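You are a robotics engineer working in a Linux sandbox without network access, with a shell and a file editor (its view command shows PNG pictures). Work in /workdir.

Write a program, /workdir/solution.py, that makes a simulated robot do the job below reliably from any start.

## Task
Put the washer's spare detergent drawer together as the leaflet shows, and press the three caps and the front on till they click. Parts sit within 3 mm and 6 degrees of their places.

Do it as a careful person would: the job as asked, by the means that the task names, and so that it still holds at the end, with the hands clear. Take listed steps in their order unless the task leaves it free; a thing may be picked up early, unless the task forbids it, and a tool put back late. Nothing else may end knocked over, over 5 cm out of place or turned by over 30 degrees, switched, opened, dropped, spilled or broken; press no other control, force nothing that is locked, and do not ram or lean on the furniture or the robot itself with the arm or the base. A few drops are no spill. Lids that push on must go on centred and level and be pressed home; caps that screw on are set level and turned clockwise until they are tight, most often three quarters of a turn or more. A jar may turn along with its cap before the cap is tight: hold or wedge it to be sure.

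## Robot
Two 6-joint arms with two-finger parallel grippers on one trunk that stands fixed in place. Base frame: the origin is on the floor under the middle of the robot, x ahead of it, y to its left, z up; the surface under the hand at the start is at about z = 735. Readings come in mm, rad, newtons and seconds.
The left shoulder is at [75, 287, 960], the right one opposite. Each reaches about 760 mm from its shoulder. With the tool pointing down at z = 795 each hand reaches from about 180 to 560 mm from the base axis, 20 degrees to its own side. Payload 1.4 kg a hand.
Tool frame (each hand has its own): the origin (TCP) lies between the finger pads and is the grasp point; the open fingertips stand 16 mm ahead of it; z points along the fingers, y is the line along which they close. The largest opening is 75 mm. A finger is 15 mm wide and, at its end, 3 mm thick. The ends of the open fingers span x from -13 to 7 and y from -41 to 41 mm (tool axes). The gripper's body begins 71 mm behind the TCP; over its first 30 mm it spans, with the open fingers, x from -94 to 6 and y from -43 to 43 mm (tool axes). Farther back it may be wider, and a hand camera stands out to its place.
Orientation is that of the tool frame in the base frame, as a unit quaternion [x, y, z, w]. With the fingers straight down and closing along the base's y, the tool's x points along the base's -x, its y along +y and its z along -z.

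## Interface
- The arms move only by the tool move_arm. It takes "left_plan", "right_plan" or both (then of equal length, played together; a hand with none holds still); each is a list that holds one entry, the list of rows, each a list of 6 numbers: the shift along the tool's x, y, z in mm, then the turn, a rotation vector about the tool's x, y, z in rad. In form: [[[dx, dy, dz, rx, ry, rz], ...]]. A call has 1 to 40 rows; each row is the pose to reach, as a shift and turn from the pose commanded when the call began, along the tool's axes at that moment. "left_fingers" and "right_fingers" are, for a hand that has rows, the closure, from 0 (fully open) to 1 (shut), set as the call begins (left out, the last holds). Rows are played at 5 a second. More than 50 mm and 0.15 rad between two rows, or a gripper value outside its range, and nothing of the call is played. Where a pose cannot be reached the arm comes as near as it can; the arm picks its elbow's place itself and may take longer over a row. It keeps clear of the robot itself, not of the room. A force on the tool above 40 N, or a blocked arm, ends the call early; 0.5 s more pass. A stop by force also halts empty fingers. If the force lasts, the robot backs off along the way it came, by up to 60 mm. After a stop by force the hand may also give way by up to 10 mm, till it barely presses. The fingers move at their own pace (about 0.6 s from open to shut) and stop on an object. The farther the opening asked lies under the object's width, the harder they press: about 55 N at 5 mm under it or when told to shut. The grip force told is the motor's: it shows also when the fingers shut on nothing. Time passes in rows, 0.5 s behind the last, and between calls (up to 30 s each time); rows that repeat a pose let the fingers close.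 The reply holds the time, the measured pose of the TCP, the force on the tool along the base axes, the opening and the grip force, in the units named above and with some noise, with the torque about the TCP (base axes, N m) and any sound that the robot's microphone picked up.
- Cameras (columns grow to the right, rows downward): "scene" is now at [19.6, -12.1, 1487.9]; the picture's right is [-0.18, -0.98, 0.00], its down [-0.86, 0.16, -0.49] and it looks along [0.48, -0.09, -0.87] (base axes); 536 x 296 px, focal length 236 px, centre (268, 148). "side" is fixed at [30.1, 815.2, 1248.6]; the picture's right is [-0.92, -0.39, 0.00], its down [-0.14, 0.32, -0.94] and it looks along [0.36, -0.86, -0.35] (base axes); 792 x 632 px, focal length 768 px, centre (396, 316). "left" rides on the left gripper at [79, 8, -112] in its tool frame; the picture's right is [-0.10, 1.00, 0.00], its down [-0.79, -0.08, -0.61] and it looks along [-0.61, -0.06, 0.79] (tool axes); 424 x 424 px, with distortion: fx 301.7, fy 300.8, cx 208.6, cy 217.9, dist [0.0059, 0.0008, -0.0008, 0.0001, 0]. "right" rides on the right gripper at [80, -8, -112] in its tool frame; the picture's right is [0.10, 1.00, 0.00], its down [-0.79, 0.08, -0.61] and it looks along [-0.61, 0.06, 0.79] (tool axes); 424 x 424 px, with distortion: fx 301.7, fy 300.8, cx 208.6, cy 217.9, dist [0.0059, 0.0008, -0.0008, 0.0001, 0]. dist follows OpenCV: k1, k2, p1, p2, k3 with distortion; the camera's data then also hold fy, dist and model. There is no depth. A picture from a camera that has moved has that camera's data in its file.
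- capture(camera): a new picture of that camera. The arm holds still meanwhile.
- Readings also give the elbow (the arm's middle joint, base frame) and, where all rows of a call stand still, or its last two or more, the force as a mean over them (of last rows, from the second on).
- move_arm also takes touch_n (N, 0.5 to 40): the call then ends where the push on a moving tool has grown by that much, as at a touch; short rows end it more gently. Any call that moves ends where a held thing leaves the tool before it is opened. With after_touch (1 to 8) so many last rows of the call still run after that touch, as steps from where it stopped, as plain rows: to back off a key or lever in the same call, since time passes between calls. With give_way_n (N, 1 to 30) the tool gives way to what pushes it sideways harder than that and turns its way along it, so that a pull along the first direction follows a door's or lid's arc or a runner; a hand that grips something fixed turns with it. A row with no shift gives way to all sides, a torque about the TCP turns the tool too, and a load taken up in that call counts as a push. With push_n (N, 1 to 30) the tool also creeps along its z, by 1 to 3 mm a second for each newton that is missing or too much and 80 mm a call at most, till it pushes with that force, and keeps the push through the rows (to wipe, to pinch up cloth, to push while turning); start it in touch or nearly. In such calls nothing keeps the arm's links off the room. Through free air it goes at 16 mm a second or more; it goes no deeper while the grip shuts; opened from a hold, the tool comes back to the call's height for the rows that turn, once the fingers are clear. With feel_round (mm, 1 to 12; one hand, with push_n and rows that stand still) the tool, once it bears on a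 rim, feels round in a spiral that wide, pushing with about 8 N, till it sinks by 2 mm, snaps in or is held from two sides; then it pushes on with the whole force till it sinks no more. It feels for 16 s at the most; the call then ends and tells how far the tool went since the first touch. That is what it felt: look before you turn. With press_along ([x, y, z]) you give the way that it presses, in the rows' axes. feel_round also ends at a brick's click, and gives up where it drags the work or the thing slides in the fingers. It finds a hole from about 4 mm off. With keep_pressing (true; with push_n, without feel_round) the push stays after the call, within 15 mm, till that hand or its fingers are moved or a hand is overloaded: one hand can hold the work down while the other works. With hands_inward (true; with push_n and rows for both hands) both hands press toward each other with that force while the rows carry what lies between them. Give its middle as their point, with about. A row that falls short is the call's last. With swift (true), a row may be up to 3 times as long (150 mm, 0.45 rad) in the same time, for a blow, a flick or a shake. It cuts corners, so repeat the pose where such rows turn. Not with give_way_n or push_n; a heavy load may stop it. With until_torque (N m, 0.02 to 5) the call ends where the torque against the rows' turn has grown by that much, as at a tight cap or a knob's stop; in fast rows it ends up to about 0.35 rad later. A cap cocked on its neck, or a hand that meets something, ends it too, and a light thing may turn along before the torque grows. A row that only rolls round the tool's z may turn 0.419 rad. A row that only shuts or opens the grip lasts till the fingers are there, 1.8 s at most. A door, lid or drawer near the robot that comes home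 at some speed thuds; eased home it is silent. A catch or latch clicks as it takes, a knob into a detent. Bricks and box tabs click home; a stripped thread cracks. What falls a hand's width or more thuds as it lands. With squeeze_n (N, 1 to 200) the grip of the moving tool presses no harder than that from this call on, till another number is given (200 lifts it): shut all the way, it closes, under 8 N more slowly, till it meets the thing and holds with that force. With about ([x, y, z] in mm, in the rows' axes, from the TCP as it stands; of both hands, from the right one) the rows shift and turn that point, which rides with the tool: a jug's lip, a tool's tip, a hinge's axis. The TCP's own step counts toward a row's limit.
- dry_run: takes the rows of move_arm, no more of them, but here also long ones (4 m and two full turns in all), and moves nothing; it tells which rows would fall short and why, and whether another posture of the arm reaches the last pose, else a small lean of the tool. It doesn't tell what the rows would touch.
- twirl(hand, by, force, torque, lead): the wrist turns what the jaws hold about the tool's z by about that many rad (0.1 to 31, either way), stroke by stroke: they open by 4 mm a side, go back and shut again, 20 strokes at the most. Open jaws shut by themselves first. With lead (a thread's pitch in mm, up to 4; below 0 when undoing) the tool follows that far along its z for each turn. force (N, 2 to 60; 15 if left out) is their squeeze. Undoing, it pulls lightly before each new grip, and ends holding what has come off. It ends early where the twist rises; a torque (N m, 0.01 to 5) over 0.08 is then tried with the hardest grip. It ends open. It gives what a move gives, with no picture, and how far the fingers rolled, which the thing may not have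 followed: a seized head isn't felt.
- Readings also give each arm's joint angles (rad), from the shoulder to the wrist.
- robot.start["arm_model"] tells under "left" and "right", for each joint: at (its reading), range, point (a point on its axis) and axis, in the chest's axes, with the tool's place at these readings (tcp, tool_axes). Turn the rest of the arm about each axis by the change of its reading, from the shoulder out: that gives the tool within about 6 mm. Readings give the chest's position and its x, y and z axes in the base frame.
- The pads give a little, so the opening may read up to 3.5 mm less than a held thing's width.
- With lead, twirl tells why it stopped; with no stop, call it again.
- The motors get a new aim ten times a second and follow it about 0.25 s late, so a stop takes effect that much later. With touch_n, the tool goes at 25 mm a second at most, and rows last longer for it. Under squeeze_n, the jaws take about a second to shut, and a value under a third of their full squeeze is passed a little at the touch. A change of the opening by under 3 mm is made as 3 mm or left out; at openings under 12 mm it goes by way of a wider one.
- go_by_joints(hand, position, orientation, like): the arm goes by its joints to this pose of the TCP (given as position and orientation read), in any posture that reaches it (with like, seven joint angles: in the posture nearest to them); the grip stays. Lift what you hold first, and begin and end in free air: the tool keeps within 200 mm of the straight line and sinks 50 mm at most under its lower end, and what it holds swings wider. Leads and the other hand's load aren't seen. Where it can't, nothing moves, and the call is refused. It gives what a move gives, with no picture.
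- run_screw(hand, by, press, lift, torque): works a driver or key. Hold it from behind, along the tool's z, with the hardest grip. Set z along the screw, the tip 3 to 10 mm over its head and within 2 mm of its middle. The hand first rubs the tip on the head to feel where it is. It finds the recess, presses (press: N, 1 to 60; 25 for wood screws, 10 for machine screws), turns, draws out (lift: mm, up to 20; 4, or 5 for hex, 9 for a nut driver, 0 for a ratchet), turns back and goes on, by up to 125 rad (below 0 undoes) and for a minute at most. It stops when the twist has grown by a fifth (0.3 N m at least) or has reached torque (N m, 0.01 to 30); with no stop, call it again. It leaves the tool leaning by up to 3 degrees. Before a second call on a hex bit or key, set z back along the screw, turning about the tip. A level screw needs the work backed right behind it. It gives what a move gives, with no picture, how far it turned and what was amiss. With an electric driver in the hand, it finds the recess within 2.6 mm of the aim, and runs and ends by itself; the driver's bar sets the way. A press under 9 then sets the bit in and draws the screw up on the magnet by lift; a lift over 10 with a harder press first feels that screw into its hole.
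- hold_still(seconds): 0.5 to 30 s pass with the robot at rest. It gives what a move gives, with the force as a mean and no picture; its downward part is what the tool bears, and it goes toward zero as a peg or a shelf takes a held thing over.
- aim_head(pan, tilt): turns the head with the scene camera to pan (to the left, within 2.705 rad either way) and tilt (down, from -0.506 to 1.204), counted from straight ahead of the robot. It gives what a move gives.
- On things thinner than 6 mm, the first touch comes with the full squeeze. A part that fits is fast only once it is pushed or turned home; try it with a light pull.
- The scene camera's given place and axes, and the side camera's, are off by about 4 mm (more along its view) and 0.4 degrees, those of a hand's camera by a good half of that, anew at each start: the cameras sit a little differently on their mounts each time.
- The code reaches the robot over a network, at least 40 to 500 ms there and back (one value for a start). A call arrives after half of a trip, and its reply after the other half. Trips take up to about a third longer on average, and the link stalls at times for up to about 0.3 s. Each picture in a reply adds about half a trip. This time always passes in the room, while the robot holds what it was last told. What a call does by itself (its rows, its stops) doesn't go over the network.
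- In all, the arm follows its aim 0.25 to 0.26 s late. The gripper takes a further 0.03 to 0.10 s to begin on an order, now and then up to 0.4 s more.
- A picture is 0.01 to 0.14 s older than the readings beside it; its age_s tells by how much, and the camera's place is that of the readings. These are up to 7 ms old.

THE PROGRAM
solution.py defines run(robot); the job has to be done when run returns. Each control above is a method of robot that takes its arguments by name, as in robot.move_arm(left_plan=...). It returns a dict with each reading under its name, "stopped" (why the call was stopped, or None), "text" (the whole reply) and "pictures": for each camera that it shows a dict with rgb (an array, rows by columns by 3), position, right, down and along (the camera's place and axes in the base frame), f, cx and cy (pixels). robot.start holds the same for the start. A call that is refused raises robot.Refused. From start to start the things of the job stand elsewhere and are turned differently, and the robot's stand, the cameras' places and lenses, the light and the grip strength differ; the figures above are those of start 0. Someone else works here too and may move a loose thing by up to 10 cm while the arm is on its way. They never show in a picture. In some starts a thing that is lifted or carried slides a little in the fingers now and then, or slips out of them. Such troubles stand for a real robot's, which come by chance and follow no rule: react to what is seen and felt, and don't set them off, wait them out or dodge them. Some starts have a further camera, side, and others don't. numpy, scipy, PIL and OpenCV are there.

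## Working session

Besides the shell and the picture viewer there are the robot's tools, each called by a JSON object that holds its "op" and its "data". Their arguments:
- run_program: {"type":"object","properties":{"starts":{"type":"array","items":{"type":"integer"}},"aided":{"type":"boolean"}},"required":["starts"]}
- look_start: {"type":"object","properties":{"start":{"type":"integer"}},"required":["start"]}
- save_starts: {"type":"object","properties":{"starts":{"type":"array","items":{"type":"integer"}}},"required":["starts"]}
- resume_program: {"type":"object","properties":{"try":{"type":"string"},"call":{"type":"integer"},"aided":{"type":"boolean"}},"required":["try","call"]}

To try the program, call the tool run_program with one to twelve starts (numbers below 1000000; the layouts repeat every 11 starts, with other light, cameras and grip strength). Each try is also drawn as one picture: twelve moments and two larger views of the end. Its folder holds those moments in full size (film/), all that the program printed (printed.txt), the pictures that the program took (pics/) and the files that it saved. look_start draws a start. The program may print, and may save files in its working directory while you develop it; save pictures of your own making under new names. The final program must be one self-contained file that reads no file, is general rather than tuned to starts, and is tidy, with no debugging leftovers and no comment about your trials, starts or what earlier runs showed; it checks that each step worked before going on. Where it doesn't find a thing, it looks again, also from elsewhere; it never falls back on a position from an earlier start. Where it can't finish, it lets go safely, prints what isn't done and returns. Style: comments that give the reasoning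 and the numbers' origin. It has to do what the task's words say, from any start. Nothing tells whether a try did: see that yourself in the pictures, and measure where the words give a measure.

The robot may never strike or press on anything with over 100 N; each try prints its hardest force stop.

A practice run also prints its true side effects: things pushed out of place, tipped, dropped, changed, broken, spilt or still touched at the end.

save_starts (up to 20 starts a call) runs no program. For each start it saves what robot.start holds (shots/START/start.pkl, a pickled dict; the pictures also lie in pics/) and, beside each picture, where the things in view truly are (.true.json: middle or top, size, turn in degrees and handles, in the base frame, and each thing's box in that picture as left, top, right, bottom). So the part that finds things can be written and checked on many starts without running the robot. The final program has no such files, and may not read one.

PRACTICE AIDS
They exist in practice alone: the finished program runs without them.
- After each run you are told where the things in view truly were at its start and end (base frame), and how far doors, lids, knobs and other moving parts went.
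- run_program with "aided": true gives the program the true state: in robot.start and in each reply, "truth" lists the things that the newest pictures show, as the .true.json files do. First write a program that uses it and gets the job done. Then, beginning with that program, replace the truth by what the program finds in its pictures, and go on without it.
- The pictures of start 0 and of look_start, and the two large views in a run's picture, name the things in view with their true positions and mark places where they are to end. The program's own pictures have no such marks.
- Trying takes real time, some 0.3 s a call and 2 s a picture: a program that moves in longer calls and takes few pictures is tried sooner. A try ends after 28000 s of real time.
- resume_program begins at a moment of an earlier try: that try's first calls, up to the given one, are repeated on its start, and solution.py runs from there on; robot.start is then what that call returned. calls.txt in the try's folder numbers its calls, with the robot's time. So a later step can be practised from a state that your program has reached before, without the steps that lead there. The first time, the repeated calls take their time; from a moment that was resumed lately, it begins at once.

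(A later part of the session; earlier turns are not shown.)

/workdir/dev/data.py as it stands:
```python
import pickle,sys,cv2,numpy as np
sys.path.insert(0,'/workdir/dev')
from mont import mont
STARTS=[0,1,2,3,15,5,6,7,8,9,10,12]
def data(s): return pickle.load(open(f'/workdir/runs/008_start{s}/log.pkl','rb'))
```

```bash
cd /workdir; cat src/60_things*
```

```text
# ------------------------------------------------------------------ things

TABLE_TOP, BOARD_TOP = 735., 744.
STANDS = (275, -65), (335, -65)             # where the dividers' stands are fixed on the board
PEGS = (275, 25), (335, 25), (-305, 30)     # and the pegs for the caps


def grips(middle, half, closing, width, opening, depth, cost=0., turns=range(-180, 180, 15), heading=-Z):
    """Grips on a face with this middle and half size, `width` thick along `closing`.

    The fingers point along `heading`, turned about `closing` by each of `turns` (degrees),
    and their tips reach `depth` past the face's border.
    """
    for angle, y in itertools.product(turns, (closing, -closing)):
        z = turn(closing * angle * DEG) @ heading
        border = np.min(np.divide(half, np.abs(z) + 1e-9))
        tool = frame(np.transpose([np.cross(y, z), y, z]), middle - z * (border - depth + FINGER[0, 0]))
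        yield Grip(tool, width, opening, cost)


Grip = namedtuple('Grip', 'tool width opening cost')
LEANS = range(-45, 46, 15)


def shell_grips():
    """Walls near the middle are pinched; the outer one serves once the pockets are filled."""
    walls = ((-6, .5, 25), Y, 0), ((-43.5, 30, 25), X, 1), ((31.5, 30, 25), X, 1), ((-12, -61, 25), Y, 3)
    return [grip for place, across, cost in walls for grip in grips(place, 10, across, 3, 22, 20, cost, LEANS)]


def insert_grips():
    """Across its 56 mm it goes into the shell; a wall is pinched only to fetch it nearer."""
    middle, half = (0, 0, 22.9), (35.2, 28, 22.9)
    return [*grips(middle, half, Y, 56, 75, 16), *grips(middle, half, X, 70.4, 75, 16, 6),
            *grips((33.8, 0, 35), 10.7, X, 2.8, 20, 19, 1, LEANS), *grips((0, 26.6, 35), 10.7, Y, 2.8, 18, 19, 1, LEANS)]


def cap_grips():
    """By its head; by its tube or its two ends to fetch one that lies awkwardly."""
    return [*grips((0, 0, 40.2), 1.6, Y, 23.6, 42, 9.6, 0, [*range(-135, 136, 15), -50, 50]),
            *grips((0, 0, 12), 8.75, Y, 17.5, 34, 14, 2, [*range(-135, -44, 15), *range(45, 136, 15)]),
            *grips((0, 0, 20.9), 11.8, Z, 41.8, 62, 15, 2, [0], X)]


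def divider_grips():
    """By the tab's faces; by its edges only if the divider has fallen flat."""
    return [*grips((0, 0, 44), 12, X, 2.7, 22, 19, 0, LEANS), *grips((0, 0, 46), 1, Y, 29.4, 48, 2, 6, LEANS)]


def front_grips():
    """From above it is held at y = -30, where the inner finger ends over the open channel."""
    found = [*grips((0, -30, 46), 6.7, X, 26.6, 54, 10, 0, (-30, -15, 0, 15, 30))]
    for side in (-1, 1):
        found += grips((0, side * 60, 42), 11, X, 26.6, 54, 22, 1, [-side * a for a in (15, 30, 45, 60, 75)])
        found += grips((6, side * 25, 26.4), 7.3, Z, 52.7, 75, 17, 1, range(-60, 61, 15), -X)
    return found


def upward(direction):
    return align(direction, Z) if direction[2] > -1 else rx(np.pi)


class Thing(Node):
    """A part. `ups` are those of its own directions that can point up when it rests: it is
    laid out on one of the first `usual` and set down on one of the first `steady` of them.
    `fold` counts the turns about its z that leave it the same."""

    def __init__(self, belief, name, solids, colour, ups=(Z,), usual=1, steady=1, fold=1, grips=(), spacing=3.):
        super().__init__(belief)
        self.steady = steady
        self.weight = 0.        # N
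        self.name, self.colour, self.shape = name, colour, Shape(solids, spacing)
        self.rests = [upward(up) for up in ups]
        # A part that has fallen may lean on anything, as high up as the shell's rim.
        tumbles = [upward(unit(up)) for up in np.transpose(grid(*[(-1., 0, 1)] * 3))
                   if up.any() and (fold == 1 or tuple(up[:2]) >= (0, 0)) and (fold < 3 or up[1] == 0)]
        self.ways = [(rests, 0, False) for rests in (self.rests[:usual], self.rests[usual:]) if rests]
        self.ways += [(tumbles, lift, True) for lift in (0, 18, 35) if name != 'shell']
        self.symmetries = frame(rz(np.arange(fold) * 2 * np.pi / fold))
        self.grips = [grip for grip in grips if self.takes(grip)]
        self.failures = np.zeros(len(self.grips))
        self.known = False      # whether it has been found
        self.sharp = False      # whether a hand camera has seen how it lies
        self.snaps = False      # whether it has yet to snap in
        self.done = False
        self.host = self.seat = self.entry = self.crown = None

    def belongs(self, host, seat, entry, crown, snaps=False):
        """Its place in `host` when it is home, how far above that it first meets the host,
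        and the spot on it that is pressed."""
        self.host, self.seat, self.entry = host, shift(*seat), entry
        self.crown, self.snaps = np.array(crown, float), snaps

    def offset(self):
        """How far it is from home (mm) and how far it is turned from it (degrees)."""
        poses = inverse(self.seat) @ self.seen_from(self.host)[0] @ self.symmetries
        return min(to_step(poses), key=lambda step: norm(step[3:])) / spreads(1, 1)

    @property
    def entered(self):
        """Whether it is on its way into its seat, so that pressing will bring it home."""
        offset = self.offset()
        return self.known and norm(offset[:2]) < 3.5 and -4 < offset[2] < self.entry - 3 and norm(offset[3:5]) < 8

    def takes(self, grip):
        """Whether the fingers stay clear of the part's other walls, open and nearly shut."""
        return not any(self.shape.holds(carry(grip.tool @ shift(x, 0, z), finger_shape(width).point)).any()
                       for width in (grip.width + 2, grip.opening) for x, z in ((0, 0), (-2, 2), (2, 2)))

    def resting(self, rest, x, y, level, yaw):
        """Poses in which the thing rests with its middle over (x, y)."""
        origin = -rest @ self.shape.middle * (1, 1, 0) - Z * (self.shape.corners @ rest[2]).min()
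        return frame(rz(yaw), np.stack(np.broadcast_arrays(x, y, level), -1)) @ frame(rest, origin)

    @property
    def centre(self):
        return carry(self.pose, self.shape.middle[None])[0]


@lru_cache
def finger_shape(width):
    return Shape(finger_solids(width), 2., creases=False)


class Scene:
    """Where the things are, as far as the cameras have shown."""

    def __init__(self, robot):
        self.robot = robot
        self.belief = belief = Belief()
        self.arms = [Arm(robot, side, belief) for side in ('left', 'right')]
        self.head = Node(belief, Node(belief), frame(), spreads((3, 3, 5), 0.4))
        colours = {'green': GREEN, 'yellow': YELLOW, 'blue': BLUE}
        lying = np.array([np.cos(4.5 * DEG), 0, np.sin(4.5 * DEG)])     # a cap's head props it up
        self.board = Thing(belief, 'board', BOARD, WOOD, spacing=10)
        self.shell = Thing(belief, 'shell', shell_solids(), WHITE, grips=shell_grips(), spacing=4)
        self.front = Thing(belief, 'front', front_solids(), WHITE, (Z, X, Y, -Y, -X, -Z), 2, 4, 1, front_grips())
        self.inserts = [Thing(belief, name + ' insert', insert_solids(colour), colour, (Z, X, Y, -Z), 1, 3, 2,
                              insert_grips()) for name, colour in colours.items()]
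        self.caps = [Thing(belief, name + ' cap', cap_solids(colour), colour, (Z, lying, -Z), 2, 2, 24, cap_grips(), 2)
                     for name, colour in colours.items()]
        self.dividers = [Thing(belief, name + ' divider', DIVIDER, GREY, (X,), 1, 1, 2, divider_grips(), 2)
                         for name in ('first', 'second')]
        for divider, x in zip(self.dividers, SLOTS):
            divider.belongs(self.shell, (x, -30.25, FLOOR), 32, (0, 0, 55.9))
        for insert, cap in zip(self.inserts, self.caps):
            insert.belongs(self.shell, (POCKETS[insert.colour], 30.75, 3.35), 31.65, (0, 0, 38.8))
            cap.belongs(insert, (0, 0, 18), 20.8, (0, 0, 41.8), True)
        # The 4 mm slot between the front's plate and tongue is 7 mm behind its middle.
        self.front.belongs(self.shell, (125.5, 0, 2), 13.5, (-7.5, 0, 52.7), True)
        self.shell.weight, self.front.weight = 2.6, 0.9
        self.stands = [Thing(belief, 'stand', STAND, WOOD) for _ in STANDS]
        self.pegs = [Thing(belief, 'peg', PEG, WOOD) for _ in PEGS]
        # In this order each thing can be told from what is left unexplained by those before it.
        self.parts = [self.shell, *self.inserts, self.front, *self.caps, *self.dividers]
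        self.things = [self.board, *self.stands, *self.pegs, *self.parts]
        self.top = self.room = None     # maps over PLAN
        self.site = np.zeros(2)         # where the drawer is put together

    # Taking pictures

    def photograph(self, arm):
        view = View(self.robot.capture(camera=arm.side)['pictures'][arm.side], arm.camera)
        view.free[305:] = 0     # the gripper's body
        for corners, _ in finger_solids(arm.width):
            view.free &= 1 - view.silhouette(corners, inverse(arm.camera.local))
        view.free = cv2.erode(view.free, np.ones((7, 7), np.uint8))
        return view

    def calibrate(self, arm):
        """Finds how the camera sits on the hand from the outline of the open fingers."""
        view = View(self.robot.capture(camera=arm.side)['pictures'][arm.side], arm.camera)
        view.free[255:] = 0
        guess = inverse(arm.camera.local)
        fingers, spread = finger_shape(FULL_WIDTH), np.diag(spreads(2.5, 0.2) ** 2)
        starts = view.slide(fingers, [guess], 18)[:1]
        pose, share, _ = view.fit(fingers, starts[0][1], guess, spread, reaches=(8, 6, 4, 3, 2, 2))
        if share > 0.5:
            arm.camera.put(arm, inverse(pose), spreads(0.5, 0.2))
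        return share > 0.5

    def overview(self, pan=0., tilt=0.95):
        self.robot.aim_head(pan=pan, tilt=tilt)
        picture = self.robot.capture(camera='scene')['pictures']['scene']
        self.head.parent.local = camera_pose(picture)
        return View(picture, self.head)

    # Finding things in them

    def company(self, view, thing, pose):
        """The things that may hide this one at `pose`, as (shape, pose in the camera's frame)."""
        into, company = inverse(view.camera.pose), []
        here = unit(carry(into @ pose, thing.shape.middle[None])[0])
        for other in self.things[1:]:
            there = carry(into, other.centre[None])[0]
            near = norm(np.cross(here, there)) < norm(thing.shape.half) + norm(other.shape.half) + 30
            if other.known and other is not thing and near:
                company.append((other.shape, into @ other.pose))
        return company

    def best_fit(self, view, thing, trials, others, colours=None):
        """Fits from each (start, guess, spread); gives the best as (score, pose, information)."""
        best = -np.inf, None, None
        for start, guess, spread in trials:
            pose, share, information = view.fit(thing.shape, start, guess, spread, others, (6, 4, 3, 2, 2))
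            step = to_step(inverse(guess) @ pose)
            score = (share * view.agreement(thing.shape, pose, others, colours)
                     - 0.003 * step @ np.linalg.solve(spread, step))
            if score > best[0]:
                best = score, pose, information
        return best

    def fit_near(self, view, thing, guess, spread, others):
        """The best fit among the poses that this forecast allows."""
        pixel = norm(guess[:3, 3]) / view.focal[0]
        reach = int(np.clip(3 * np.sqrt(spread.diagonal()[:3].max()) / pixel, 4, 60))
        starts = guess @ to_pose(SAMPLES[:4 + min(reach, 20)] @ np.linalg.cholesky(spread).T)
        starts = [guess] + [pose for _, pose in view.slide(thing.shape, starts, reach, others)[:3]]
        return self.best_fit(view, thing, [(start, guess, spread) for start in starts], others)

    def follow(self, view, thing, least=0.35):
        """Looks for a thing where it is believed to be, and learns from it. None if out of sight."""
        guess, slope = thing.seen_from(view.camera)
        others = self.company(view, thing, thing.pose)
        if not view.faces(thing.shape, guess, others)[2]:
            return None
        # Any fit may be off by 0.15 pixels and, as sizes aren't exact, 0.2 % in distance.
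        middle = carry(guess, thing.shape.middle[None])[0]
        pixel, ray = norm(middle) / view.focal[0], middle @ guess[:3, :3]
        spread = slope @ self.belief.covariance @ slope.T + block_diag(
            EYE * (0.15 * pixel) ** 2 + np.outer(ray, ray) * 0.002 ** 2, EYE * (0.05 * DEG) ** 2)
        score, pose, information = self.fit_near(view, thing, guess, spread, others)
        FOLLOWED(self, view, thing, score, guess, pose)  # DEV
        # It may have slid in the fingers or been nudged; that is believed if it fits clearly better.
        held = isinstance(thing.parent, Arm)
        if view.camera is not self.head and (held or score < 0.55):
            astray = spreads((5, 0.5, 5), (1, 10, 1)) if held else self.doubt(thing, 6, 5)
            wider = spread + thing.noise(astray)
            fit = self.fit_near(view, thing, guess, wider, others)
            if fit[0] > max(least, score + 0.05):
                thing.loosen(astray)
                spread, (score, pose, information) = wider, fit
                LOG('      ASTRAY'); FOLLOWED(self, view, thing, score, guess, pose)  # DEV
        if score > least:
            self.belief.learn(slope, spread, to_step(inverse(guess) @ pose), information)
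        return bool(score > least)

    def expected(self, view, but=None):
        """The colour that each pixel would have with only the known things on the table."""
        into = inverse(view.camera.pose)
        colours = np.full(view.free.shape, TABLE)
        things = [t for t in self.things if t.known and t is not but]
        for thing in sorted(things, key=lambda t: (t is not self.board, t.centre[2])):
            pose = into @ thing.pose
            v, u = np.nonzero(view.silhouette(thing.shape.corners, pose))
            if len(u):
                step = 1 + int(np.sqrt(len(u) / 6000))
                cells, index = np.unique(u // step + 1j * (v // step), return_inverse=True)
                rays = view.ray((np.c_[cells.real, cells.imag] + 0.5) * step - 0.5)
                way, colour = thing.shape.hit(inverse(pose)[:3, 3], rays @ pose[:3, :3])
                colours[v, u] = np.where(np.isfinite(way)[index], colour[index], colours[v, u])
        return colours

    def level(self, x, y):
        """The height of the table or board at these places."""
        if not self.board.known:
            return np.full(np.shape(x), TABLE_TOP)
        return np.where(self.inside_board(x, y) > 0, BOARD_TOP, TABLE_TOP)

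    def inside_board(self, x, y):
        """How far places lie inside the board's outline."""
        flat = (np.stack([x, y], -1) - self.board.pose[:2, 3]) @ self.board.pose[:2, :2]
        return (self.board.shape.half[:2] - np.abs(flat)).min(-1)

    def from_above(self, view, image, height):
        """A picture's values at the cells of PLAN, taken at this height."""
        pixels = view.project(carry(inverse(view.camera.pose), np.c_[PLAN, np.ones(len(PLAN)) * height]))
        return (view.read(image, pixels) * view.shows(pixels)).reshape(PLAN_SIZE).astype(np.float32)

    def hunt(self, view, thing, ways, least=0.2, within=np.inf):
        """Searches a picture for a thing, up to `within` mm from where it was. `ways` lists
        how it may lie, the likeliest first, as (rests, height over the table, whether it leans)."""
        colours = view.colours * (1 - 0.8 * np.moveaxis(ALIKE[self.expected(view, thing)], -1, 0))
        size = np.sqrt(np.prod(np.sort(thing.shape.half)[1:]))
        yaws = np.arange(-120, -59, 4) if thing is self.board else np.arange(0, 360, 15 if size < 80 else 7.5)
        best = least, None
        for rests, lift, tumbled in ways:
            # Seen from above, the thing is a patch of its colour and size that nothing else explains.
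            height = self.level(*PLAN.T) + lift + thing.shape.half.min()
            patch = self.from_above(view, colours[thing.colour], height) * (self.top > 0)
            patch = blur(patch, 0.6 * size / CELL) - blur(patch, 1.5 * size / CELL)
            patch.flat[norm(PLAN - thing.centre[:2], axis=1) > within] = 0
            for _ in range(2 if tumbled else 4):
                if patch.max() < 0.01 or best[0] > 0.55:
                    break
                x, y = PLAN[patch.argmax()]
                patch.flat[norm(PLAN - (x, y), axis=1) < 1.3 * size] = 0
                poses = [thing.resting(rest, x, y, self.level(x, y) + lift, yaw * DEG) for rest in rests
                         for yaw in yaws if abs(rest[2, 2]) < 0.9 or yaw < 360 / len(thing.symmetries)]
                found = self.try_poses(view, thing, poses, (rests, lift, tumbled), 0.7 * size + 12, colours)
                # An odd way of lying has to fit clearly better than a likelier one.
                if found[0] > best[0] + 0.03 * (best[1] is not None):
                    best = *found, tumbled
        LOG('      hunt', thing.name, round(best[0], 2), best[1] is not None, best[2:])  # DEV
        if best[1] is None:
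            return False
        _, pose, tumbled = best
        thing.put(None, pose if tumbled else self.settled(thing, pose),
                  spreads(8, 12) if tumbled else self.doubt(thing, 8, 5))
        thing.known, thing.sharp = True, view.camera is not self.head
        self.follow(view, thing, 0.)
        return True

    def try_poses(self, view, thing, poses, way, reach, colours):
        """The best fit within `reach` mm of any of these resting poses, as (score, pose)."""
        camera, (rests, lift, tumbled) = view.camera.pose, way
        others = self.company(view, thing, poses[0])
        reach = int(reach * view.focal[0] / norm(poses[0][:3, 3] - camera[:3, 3]))
        # Sliding ignores perspective, so the best poses are set down anew and slid again.
        for keep in 8, 6, 4:
            found = view.slide(thing.shape, inverse(camera) @ poses, reach, others, colours)
            poses = [self.settled(thing, camera @ pose, rests, lift) for _, pose in found[:keep * (1 + tumbled)]]
            poses, reach = np.reshape(poses, (-1, 4, 4)), reach // 2 + 2
        spread = self.doubt(thing, 30, 20) + (spreads(6, 10) if tumbled else spreads(2, 0.3))
        trials = [(pose, pose, thing.noise(spread, camera @ pose)) for pose in inverse(camera) @ poses]
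        score, pose, _ = self.best_fit(view, thing, trials, others, colours)
        if pose is None:
            return 0., None
        # A piece of a shirt or of the leaflet has more of its colour all round it.
        outside = cv2.distanceTransform(1 - view.silhouette(thing.shape.corners, pose), cv2.DIST_L2, 3)
        return score * (1 - colours[thing.colour][(outside > 2) & (outside < 7)].mean()), camera @ pose

    def doubt(self, thing, across, yaw):
        """Spreads of a resting pose. Small things may be propped on the board's 9 mm edge."""
        height, tilt = (0.4, 0.15) if thing in (self.board, self.shell) else (4, 5)
        return spreads((across, across, height), (tilt, tilt, yaw))

    def survey(self, view):
        """The first search: the table, the board with what is fixed on it, then the parts."""
        self.map_table(view)
        if not self.hunt(view, self.board, self.board.ways[:1]):
            return False
        for fixture, (x, y) in zip(self.stands + self.pegs, STANDS + PEGS):
            fixture.put(self.board, shift(x, y, BOARD_TOP - TABLE_TOP), spreads(2, 0.5))
            fixture.known = True
        for divider, stand in zip(self.dividers, self.stands):
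            divider.put(stand, frame(), spreads(0.5, 0.7))
            divider.known = True
        for part in self.parts[:-2]:
            self.hunt(view, part, part.ways[:1])
        self.map_obstacles(view)
        return True

    def map_table(self, view):
        """Notes how far inside the table's top each place is; the top is the outline of the
        largest patch of its colour."""
        bare = self.from_above(view, view.colours[TABLE], TABLE_TOP) > 0.5
        _, patches, sizes, _ = cv2.connectedComponentsWithStats(bare.astype(np.uint8))
        cells = np.argwhere(patches == 1 + sizes[1:, cv2.CC_STAT_AREA].argmax())[:, ::-1]
        top = cv2.fillConvexPoly(np.zeros(PLAN_SIZE, np.uint8), cv2.convexHull(cells), 1)
        # Beyond x = 700 nothing is in reach, and there the leaflet's pictures would mislead.
        top = cv2.erode(top, np.ones((3, 3))) * (PLAN[:, 0] < 700).reshape(PLAN_SIZE)
        self.top = cv2.distanceTransform(top, cv2.DIST_L2, 5) * CELL

    def map_obstacles(self, view):
        """Notes how far each place is from anything that is neither bare table nor a known thing."""
        into = inverse(view.camera.pose)
        known = sum(view.silhouette(t.shape.corners, into @ t.pose) for t in self.things if t.known)
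        # The table looks green where it is in deep shadow.
        harmless = view.colours[TABLE] + view.colours[GREEN] + cv2.dilate(known, np.ones((5, 5)))
        foreign = (self.from_above(view, harmless, TABLE_TOP) < 0.5).astype(np.uint8)
        # Nearer than x = 225 the picture shows the floor and the plate that carries the arms.
        foreign *= (PLAN[:, 0] > 225).reshape(PLAN_SIZE)
        foreign = cv2.morphologyEx(foreign, cv2.MORPH_OPEN, np.ones((5, 5)))
        self.room = cv2.distanceTransform(1 - foreign, cv2.DIST_L2, 5) * CELL

    def settled(self, thing, pose, rests=None, lift=0.):
        """The resting pose that comes nearest to this one."""
        pose = pose @ thing.symmetries
        rest, pose = max(itertools.product(thing.rests if rests is None else rests, pose),
                         key=lambda pair: pair[0][2] @ pair[1][2, :3] - 1e-6 * norm(pair[1] - pose[0]))
        x, y, _ = carry(pose, thing.shape.middle[None])[0]
        level = TABLE_TOP if thing is self.board else self.level(x, y) + lift
        spin = pose[:3, :3] @ rest.T
        return thing.resting(rest, x, y, level, np.arctan2(spin[1, 0] - spin[0, 1], spin[0, 0] + spin[1, 1]))


CELL = 5.
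PLAN = np.transpose(grid(np.arange(100, 900, CELL), np.arange(-900, 900, CELL)))    # the table, from above
PLAN_SIZE = 160, 360
SAMPLES = np.random.default_rng(0).normal(size=(24, 6)) * np.sign(np.arange(24))[:, None]
```

```bash
cd /workdir; cat src/70_plan*; cat dev/header.py dev/rec.py dev/mv.py dev/build.py dev/lib2.py
```

```text
# ---------------------------------------------------------------- planning

HOVER = 45.         # how far a hand stands off before it grips, and lifts after
HOP = 12.           # the cost of one more pick and place, against that of awkward grips
ROOMY = 150.        # a gap beyond which more room is of no use
Hop = namedtuple('Hop', 'cost arm grip number symmetry end last')


@lru_cache
def hand_balls(width):
    """The hand as balls (x, y, z, radius); farther from the tips they have more margin."""
    balls = [(x, y, -86, 23) for x, y in zip(*grid((-79, -44, -9), (-45, -15, 15, 45)))]
    balls += [(-44, 0, -120, 40), (-44, 0, -166, 48), (40, 0, -105, 23), (80, 0, -111, 32)]     # wrist, camera
    for z in (14.5, 9, 2, -6, -15, -25, -36, -48, -60):
        least, thick = (np.interp(-z, -FINGER[:, 0], FINGER[:, k]) for k in (1, 2))
        for x in np.linspace(least + thick / 2, 5.5 - thick / 2, 2 + int((5.5 - least) / (8 + thick))):
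            balls += [(x, side * (width + thick) / 2, z, thick / 2 + (30 - z) / 18) for side in (-1, 1)]
    return np.array(balls)


def load_balls(thing, pose=frame()):
    """A thing's bounding box as a lattice of small balls."""
    spans = [np.linspace(-half, half, 2 + int(half / 10)) for half in thing.shape.half]
    return np.insert(carry(pose, thing.shape.middle + np.transpose(grid(*spans))), 3, 0, axis=1)


def lookup(chart, points):
    """A map over PLAN at these points."""
    cells = np.clip((points[..., :2] - PLAN[0]) / CELL + 0.5, 0, np.subtract(PLAN_SIZE, 1)).astype(int)
    return chart[cells[..., 0], cells[..., 1]]


def box_distance(points, half):
    beyond = np.abs(points) - half
    return norm(np.maximum(beyond, 0), axis=-1) + np.minimum(beyond.max(-1), 0)


def gaps(scene, poses, balls, ignore=(), hollow=False):
    """The least distance from these balls, at each pose, to anything. Ignoring the board
    ignores the table as well. Things count as solid boxes unless `hollow` is set."""
    things = [(inverse(t.pose), t.shape) for t in scene.things if t.known and t not in ignore]
    span = norm(balls[:, :3], axis=1).max() + ROOMY
    found = [np.zeros(0)]
    for first in range(0, len(poses), 500):
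        some = poses[first:first + 500]
        points = carry(some, balls[:, :3])
        x, z = points[..., 0], points[..., 2]
        # Laundry lies up to 11 cm high and the leaflet stands 30 cm high behind the board. The
        # plate that carries the arms ends at x = 135, z = 895; the robot keeps 3 cm off it.
        gap = np.hypot(lookup(scene.room, points), np.maximum(z - np.where(x > 650, 1050, 845), 0))
        gap = np.minimum(gap, np.hypot(np.maximum(x - 135, 0), np.maximum(z - 895, 0)) - 30)
        if scene.board not in ignore:
            gap = np.minimum(gap, z - TABLE_TOP)
        for into, shape in things:
            near = norm(carry(into, some[:, :3, 3]) - shape.middle, axis=1) < span + norm(shape.half)
            local = carry(into, points[near])
            distance = box_distance(local - shape.middle, shape.half)
            if hollow:
                close = distance - balls[:, 3] < 6
                distance[close] = np.min([box_distance(local[close] - middle, half) for middle, half in shape.boxes], 0)
            gap[near] = np.minimum(gap[near], distance)
        found.append(np.minimum((gap - balls[:, 3]).min(1), ROOMY))
    return np.concatenate(found)


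def route(scene, arm, goal, width):
    """Joint angles on the way to `goal`, drawn up and in no farther than is needed."""
    balls = hand_balls(round(width))
    if arm.held:
        balls = np.vstack([balls, load_balls(arm.held, arm.held.local)])
    ways = []
    for lift in (0, 0.15, 0.3, 0.5, 0.75, 1):
        raised = [q + lift * (HIGH - q) * (0, 1, 1, 1, 1, 0) for q in (arm.q, goal)]
        way = densify([arm.q, *raised, goal])
        poses = arm.true_pose(way)
        gap = gaps(scene, poses, balls, [arm.held])
        # Under way the arm strays by up to 2 cm; near the ends it is slow and strays less.
        allowed = [gap[end] - 4 + 0.25 * norm(poses[:, :3, 3] - poses[end, :3, 3], axis=1) for end in (0, -1)]
        ways.append(((gap - np.minimum(np.minimum(*allowed), 30)).min(), way))
        if ways[-1][0] >= 0:
            break
    return max(ways, key=lambda entry: entry[0])[1]


def reach_costs(arm, tools):
    """What these tool poses cost an arm: leaning is imprecise, and so is a joint near its end."""
    slack = np.min([arm.slack(arm.solve(pose))
                    for pose in (tools, tools @ shift(z=-HOVER), shift(z=HOVER) @ tools)], 0) / DEG
    lean = np.arccos(np.clip(-tools[..., 2, 2], -1, 1)) / DEG
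    # Farther than 20 cm over to the other side, the forearm nears the other arm's base.
    own_side = tools[..., 1, 3] * np.sign(arm.base[1]) > -200
    return np.where((slack > 3) & own_side, (lean / 25) ** 2 + np.maximum(15 - slack, 0) / 4, np.inf)


def grip_costs(scene, part, poses, ignore, seating=False):
    """The cost of each grip by (pose, arm, grip), and the number of the symmetry that gives it."""
    costs = np.full((len(poses), 2, len(part.grips), len(part.symmetries)), np.inf)
    for number, grip in enumerate(part.grips):
        tools = poses[:, None] @ part.symmetries @ grip.tool
        lean = np.arccos(np.clip(-tools[..., 2, 2], -1, 1)) / DEG
        upright = lean < 56
        if not upright.any():
            continue
        tools, lean = tools[upright], lean[upright]
        cost = np.array([reach_costs(arm, tools) for arm in scene.arms])
        reached = np.isfinite(cost).any(0)
        gap = gaps(scene, tools[reached], hand_balls(grip.width + 8 if seating else grip.opening), ignore, len(poses) == 1)
        cost[:, reached] += np.where(gap > 0, np.maximum(6 - gap, 0), np.inf)
        # A part goes into its seat best with its plain grip and the fingers straight down.
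        cost += 20 * grip.cost + lean / 2 if seating else grip.cost
        for side in 0, 1:
            costs[:, side, number][upright] = cost[side]
    return costs.min(-1), costs.argmin(-1)


def spare_places(scene, part, rests):
    """Resting poses at the roomiest spots within easy reach: to the left, middle and right."""
    x, y = grid(np.arange(260, 441, 20.), np.arange(-460, 461, 20.))
    spots = frame(place=np.c_[x, y, scene.level(x, y) + 15])
    size = norm(np.sort(part.shape.half)[1:])
    room = gaps(scene, spots, np.zeros((1, 4)), (part, scene.board)) - size
    room = np.minimum(room, norm(spots[:, :2, 3] - scene.site, axis=1) - 150 - size)
    level = (np.abs(scene.inside_board(x, y)) > size + 5) & (lookup(scene.top, spots[:, :3, 3]) > size + 15)
    # Both arms work best about 30 cm from their bases.
    merit = np.where(level & (room > 15), room - 0.3 * np.abs(np.hypot(x - 60, np.abs(y) - 300) - 300), -np.inf)
    places = []
    for zone in (y > 150, np.abs(y) <= 150, y < -150):
        for _ in range(2):
            best = np.where(zone, merit, -np.inf).argmax()
            if zone[best] and np.isfinite(merit[best]):
                zone = zone & (np.hypot(x - x[best], y - y[best]) > 70)
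                places += [part.resting(rest, x[best], y[best], scene.level(x[best], y[best]), yaw * DEG)
                           for rest in rests for yaw in range(0, 360, 30)
                           if abs(rest[2, 2]) < 0.9 or yaw < 360 / len(part.symmetries)]
    return np.reshape(places, (-1, 4, 4))


def plan(scene, part, goals, prices=0., host=None, ignore=()):
    """The first hop of the cheapest chain of picks and places that takes a part to one of
    `goals`; these are its seat if `host` is given. A part in a hand keeps its grip."""
    ignore = (part, *ignore)
    start, symmetry = (table[0] for table in grip_costs(scene, part, part.pose[None], ignore))
    for side, arm in enumerate(scene.arms):
        # A hand that is already there is left there, unless another grip is clearly better.
        tools = part.pose @ part.symmetries[symmetry[side]] @ [grip.tool for grip in part.grips]
        start[side] += 6 * part.failures + 1.5 * np.minimum(norm(arm.solve(tools) - arm.q, axis=1) / (45 * DEG), 1)
    costs, turns = grip_costs(scene, part, goals, (*ignore, scene.shell, host) if host else ignore, bool(host))
    ends, values = goals, np.zeros(len(goals)) + prices
    if (start + (costs + values[:, None, None]).min(0)).min() > HOP and np.isfinite(start).any():
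        places = spare_places(scene, part, part.rests[:part.steady])
        more = grip_costs(scene, part, places, ignore)
        ends, costs, turns = (np.concatenate(pair) for pair in zip((goals, costs, turns), (places, *more)))
        values = np.r_[values, np.full(len(places), np.inf)]
        for _ in range(3):
            onward = (costs + values[:, None, None]).min(0)
            values[len(goals):] = HOP + (more[0] + onward).min((1, 2))
    total = start + costs + values[:, None, None]
    end, side, grip = np.unravel_index(total.argmin(), total.shape)
    return Hop(total.min(), scene.arms[side], part.grips[grip], grip, part.symmetries[symmetry[side, grip]],
               ends[end] @ part.symmetries[turns[end, side, grip]], end < len(goals))


def shell_sites(scene):
    """Level places for the drawer that lie lengthwise between the arms, with what each costs,
    and for each the loose parts that are in the way."""
    x, y, yaw = grid(np.arange(260, 421, 10.), np.arange(-60, 61, 20.), np.r_[-120:-59:10, 60:121:10] * DEG)
    poses = frame(rz(yaw), np.c_[x, y, scene.level(x, y)])
    outline = load_balls(scene.shell)
    outline = np.vstack([outline, outline[outline[:, 0] > 110] + (25, 0, 0, 0)])     # with the front on
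    points = carry(poses, outline[outline[:, 2] < 1, :3])
    inside = scene.inside_board(points[..., 0], points[..., 1])
    level = ((inside.min(1) > 3) | (inside.max(1) < -8)) & (lookup(scene.top, points).min(1) > 5)
    prices = (np.abs(x - 300) / 20 + np.abs(y) / 20 + np.abs(np.cos(yaw)) * 4)[level]
    poses = poses[level]
    fixed = gaps(scene, poses, outline, (scene.board, *scene.parts))
    loose = scene.parts[1:-2]
    near = np.transpose([gaps(scene, poses, outline, [t for t in scene.things if t is not part]) for part in loose])
    crowding = near < np.minimum(fixed, 25)[:, None]
    prices += np.maximum(30 - fixed, 0) + 2 * HOP * crowding.sum(1)
    order = np.array([i for i in np.argsort(prices) if fixed[i] > 8][:80], int)
    poses, prices, crowding = poses[order], prices[order], crowding[order]
    for part in (*scene.dividers, *scene.inserts, scene.front):
        # A divider can't stand on the table, so its first grip has to serve for its slot too.
        start = grip_costs(scene, part, part.pose[None], (part, scene.shell))[0]
        start = np.minimum(start, 200 if part in scene.dividers else HOP)
        seating = grip_costs(scene, part, poses @ part.seat, scene.parts, True)[0]
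        prices += np.minimum((start + seating).min((1, 2)), 200)
    order = np.argsort(prices)
    return poses[order], prices[order], [list(itertools.compress(loose, row)) for row in crowding[order]]


def vantages(scene, point, distance, width=FULL_WIDTH, leans=(0, 15, 30, 45), ignore=()):
    """Ways to point a hand at a place from this far off, as (cost, arm, joint angles)."""
    found = []
    roll, lean = grid(np.arange(0, 360, 30) * DEG, np.array(leans) * DEG)
    for arm in scene.arms:
        bearing = np.arctan2(*(point - arm.base)[1::-1])
        tools = frame(rz(bearing) @ ry(-lean) @ DOWN @ rz(roll), point) @ shift(z=-distance)
        q = arm.solve(tools)
        fit = (arm.slack(q) > 5 * DEG) & (gaps(scene, tools, hand_balls(width), ignore) > 10)
        costs = (lean / (25 * DEG)) ** 2 + np.maximum(15 - arm.slack(q) / DEG, 0) / 4
        found += [(cost, arm, angles) for cost, angles in zip(costs[fit], q[fit])]
    return sorted(found, key=lambda entry: entry[0])

# ---- development hooks (not in the final program)
import pickle, time, os, traceback
np.set_printoptions(suppress=True, linewidth=220, precision=2)
class DEV: n = 0; clock = 0.; calls = 0; truth = None; file = None; save = True; scene = None; t0 = time.time()
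def LOG(*a):
    if DEV.file is None: DEV.file = open('log.txt' if DEV.save else '/dev/stdout', 'a')
    print('%3d %4.0f' % (DEV.calls, DEV.clock), *a, file=DEV.file, flush=True)
def REPLY(arm):
    r = arm.reply
    odd = [l for l in r['text'].split('\n') if l and not l.startswith(('clock', 'left_', 'right_', 'chest', 'head ', 'truth', 'stops so', 'left joints', 'right joints')) and 'stops so' not in l]
    if odd: LOG('      TEXT', ' | '.join(odd)[:200])
def FOLLOWED(sc, view, thing, score, guess, pose):
    if pose is None: LOG('      follow', thing.name, 'none'); return
    m = thing.shape.middle[None]
    LOG('      follow', thing.name, '%.2f' % score, 'jump %.1f %.1f' % (norm(carry(guess, m) - carry(pose, m)), norm(to_step(inverse(guess) @ pose)[3:]) / DEG))
def paint(sc, view, k=2):
    im = cv2.resize(view.image.clip(0, 255).astype(np.uint8)[..., ::-1], None, fx=k, fy=k, interpolation=cv2.INTER_CUBIC)
    for t in sc.things:
        if not t.known: continue
        P, l, px, n = view.edges(t.shape, inverse(view.camera.pose) @ t.pose, sc.company(view, t, t.pose))
        for p in px: cv2.circle(im, tuple(np.round(((p + 0.5) * k - 0.5) * 16).astype(int)), 9, (0, 0, 255) if t.colour != WOOD else (255, 0, 255), -1, cv2.LINE_AA, 4)
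    return im
def SEEN(sc, view):
    DEV.scene, DEV.view = sc, view
    if DEV.save: cv2.imwrite('v%03d.jpg' % DEV.calls, paint(sc, view)[:620], [1, 80])
def SNAP(sc, arm, things):
    if not DEV.save: return
    M = sc.belief.members; nodes = M + [sc.head.parent]
    ix = lambda n: None if n is None else [m is n for m in M].index(True)
    st = []
    for m in M:
        d = {k: v for k, v in vars(m).items() if k in ('local', 'known', 'sharp', 'done', 'snaps', 'error', 'heading', 'trim', 'held_width', 'failures')}
        if isinstance(m, Arm): d['reply'] = {k: v for k, v in m.reply.items() if k not in ('pictures', 'truth', 'text')}; d['held'] = ix(m.held)
        else: d['parent'] = ix(m.parent)
        st.append(d)
    with open('snap.pkl', 'ab') as f: pickle.dump((DEV.calls, arm.side, [ix(t) for t in things], st, sc.belief.covariance, sc.top.astype(np.float16), sc.room.astype(np.float16), sc.site), f)
class Recorder:
    def __init__(s, robot):
        s.robot, s.Refused, s.start = robot, robot.Refused, robot.start
        s.f = open('rec.pkl', 'wb'); s.dump('start', {}, robot.start)
    def dump(s, name, args, r):
        r = dict(r)
        if r.get('pictures'): r['pictures'] = {k: {**p, 'rgb': cv2.imencode('.png', p['rgb'])[1]} for k, p in r['pictures'].items() if k != 'side'}
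        pickle.dump((name, args, r), s.f); s.f.flush()
    def __getattr__(s, name):
        def call(**args):
            try: r = getattr(s.robot, name)(**args)
            except s.Refused as e:
                s.dump(name, args, dict(refused=str(e))); LOG('REFUSED', name, e); raise
            DEV.calls += 1; DEV.clock = r.get('clock', DEV.clock); s.dump(name, args, r)
            return r
        return call
import pickle,glob,sys,cv2,numpy as np
np.set_printoptions(suppress=True,linewidth=220,precision=2)
def rundir(tag): return glob.glob('/workdir/runs/%03d_start%s'%tuple(map(int,tag.split(':'))))[0]
def records(tag,pics=False):
    f=open(rundir(tag)+'/rec.pkl','rb'); out=[]
    while True:
        try: n,a,r=pickle.load(f)
        except EOFError: return out
        if pics:
            for p in r.get('pictures',{}).values(): p['rgb']=cv2.imdecode(p['rgb'],1)
        out.append((n,a,r))
def short(t): return ''.join(w[0] for w in t['name'].split())
if __name__=='__main__':
    R=records(sys.argv[1]); lo,hi=map(int,sys.argv[2].split('-')); pat=sys.argv[3] if len(sys.argv)>3 else None
    for i in range(lo,min(hi+1,len(R))):
        n,a,r=R[i]; s='left' if 'left_plan' in a or a.get('camera')=='left' or a.get('hand')=='left' else 'right'
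        o='%d %s %s '%(i,n[:4],s[0])
        if s+'_position' in r: o+='t%.1f rows %d %s F%s w%.1f g%.0f %s'%(r['clock'],len(a.get(s+'_plan',[[]])[0]),r[s+'_position'],r[s+'_wrist_force'],r[s+'_width'],r[s+'_gripper_force'],r['stopped'] or '')
        if pat and n=='capture': o+=' '.join('%s %s y%s t%s'%(short(t),[int(v) for v in t['centre']],t.get('yaw'),t.get('tilt')) for t in r.get('truth',[]) if any(p in t['name'] for p in pat.split(',')))
        print(o[:220])
import sys,glob,cv2,os
sys.path.insert(0,'/workdir/dev')
from mont import mont
d=sys.argv[1] if '/' in sys.argv[1] else glob.glob('/workdir/runs/%03d_start%s'%tuple(map(int,sys.argv[1].split(':'))))[0]
have={int(os.path.basename(f)[1:-4]):f for f in glob.glob(d+'/v*.jpg')}
idx=[]
for a in sys.argv[2].split(','):
    if '-' in a: lo,hi=map(int,a.split('-')); idx+=[i for i in sorted(have) if lo<=i<=hi]
    else: idx.append(min(have,key=lambda i:abs(i-int(a))))
cols=int(sys.argv[3]) if len(sys.argv)>3 else 3; sc=float(sys.argv[4]) if len(sys.argv)>4 else 0.6
mont([cv2.imread(have[i]) for i in idx],cols,'/workdir/m.png',sc,idx)
import glob,sys,re
final='final' in sys.argv
parts=[open(f).read() for f in sorted(glob.glob('/workdir/src/*.py'))]
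if final:
    s=''.join(l for l in ''.join(parts).splitlines(True) if not l.rstrip().endswith('# DEV'))
else:
    s=parts[0]+open('/workdir/dev/header.py').read()+''.join(parts[1:])
    s+='''

real_run = run
def run(robot):
    try: real_run(Recorder(robot))
    except Exception: traceback.print_exc(); print(traceback.format_exc())
    LOG('END cpu %.0f real %.0f' % (time.process_time(), time.time() - DEV.t0))
'''
    for a in sys.argv[1:]: s+=open(a).read()
compile(s,'solution.py','exec'); open('/workdir/solution.py','w').write(s); print(len(s.splitlines()),'lines')
import glob,sys,pickle,time
SNAP=LOG=REPLY=FOLLOWED=SEEN=lambda *a,**k:None
for f in sorted(glob.glob('/workdir/src/*.py')): exec(compile(open(f).read(),f,'exec'),globals())
from data import *
np.set_printoptions(suppress=True,linewidth=200,precision=2)
class Fake:
    def __init__(s,start):
        st,s.tr,s.LOG,cams=data(start); s.start=dict(st); s.start['pictures']={}
        for k,c in cams.items():
            T=frame(Rotation.from_quat(st[k+'_orientation']).as_matrix(),st[k+'_position'])@c
            s.start['pictures'][k]=dict(right=T[:3,0],down=T[:3,1],along=T[:3,2],position=T[:3,3])
        s.i=0
    def aim_head(s,**k): pass
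    def capture(s,camera): return dict(pictures={camera:s.LOG[s.i]['pic']})
def truth_of(t,tr):
    w={'first':'divider','second':'divider'}.get(t.name.split()[0]); c=[x for x in tr if (w in x['name'] if w else all(k in x['name'] for k in t.name.split()))]
    return min(c,key=lambda x:norm(x['centre']-t.centre)) if c else None
def paint(sc,view,k=2):
    im=cv2.resize(view.image.clip(0,255).astype(np.uint8)[...,::-1],None,fx=k,fy=k,interpolation=cv2.INTER_CUBIC)
    for t in sc.things:
        if not t.known: continue
        P,l,px,n=view.edges(t.shape,inverse(view.camera.pose)@t.pose,sc.company(view,t,t.pose))
        for p in px: cv2.circle(im,tuple(np.round(((p+0.5)*k-0.5)*16).astype(int)),9,(0,0,255) if t.colour!=WOOD else (255,0,255),-1,cv2.LINE_AA,4)
    return im
```

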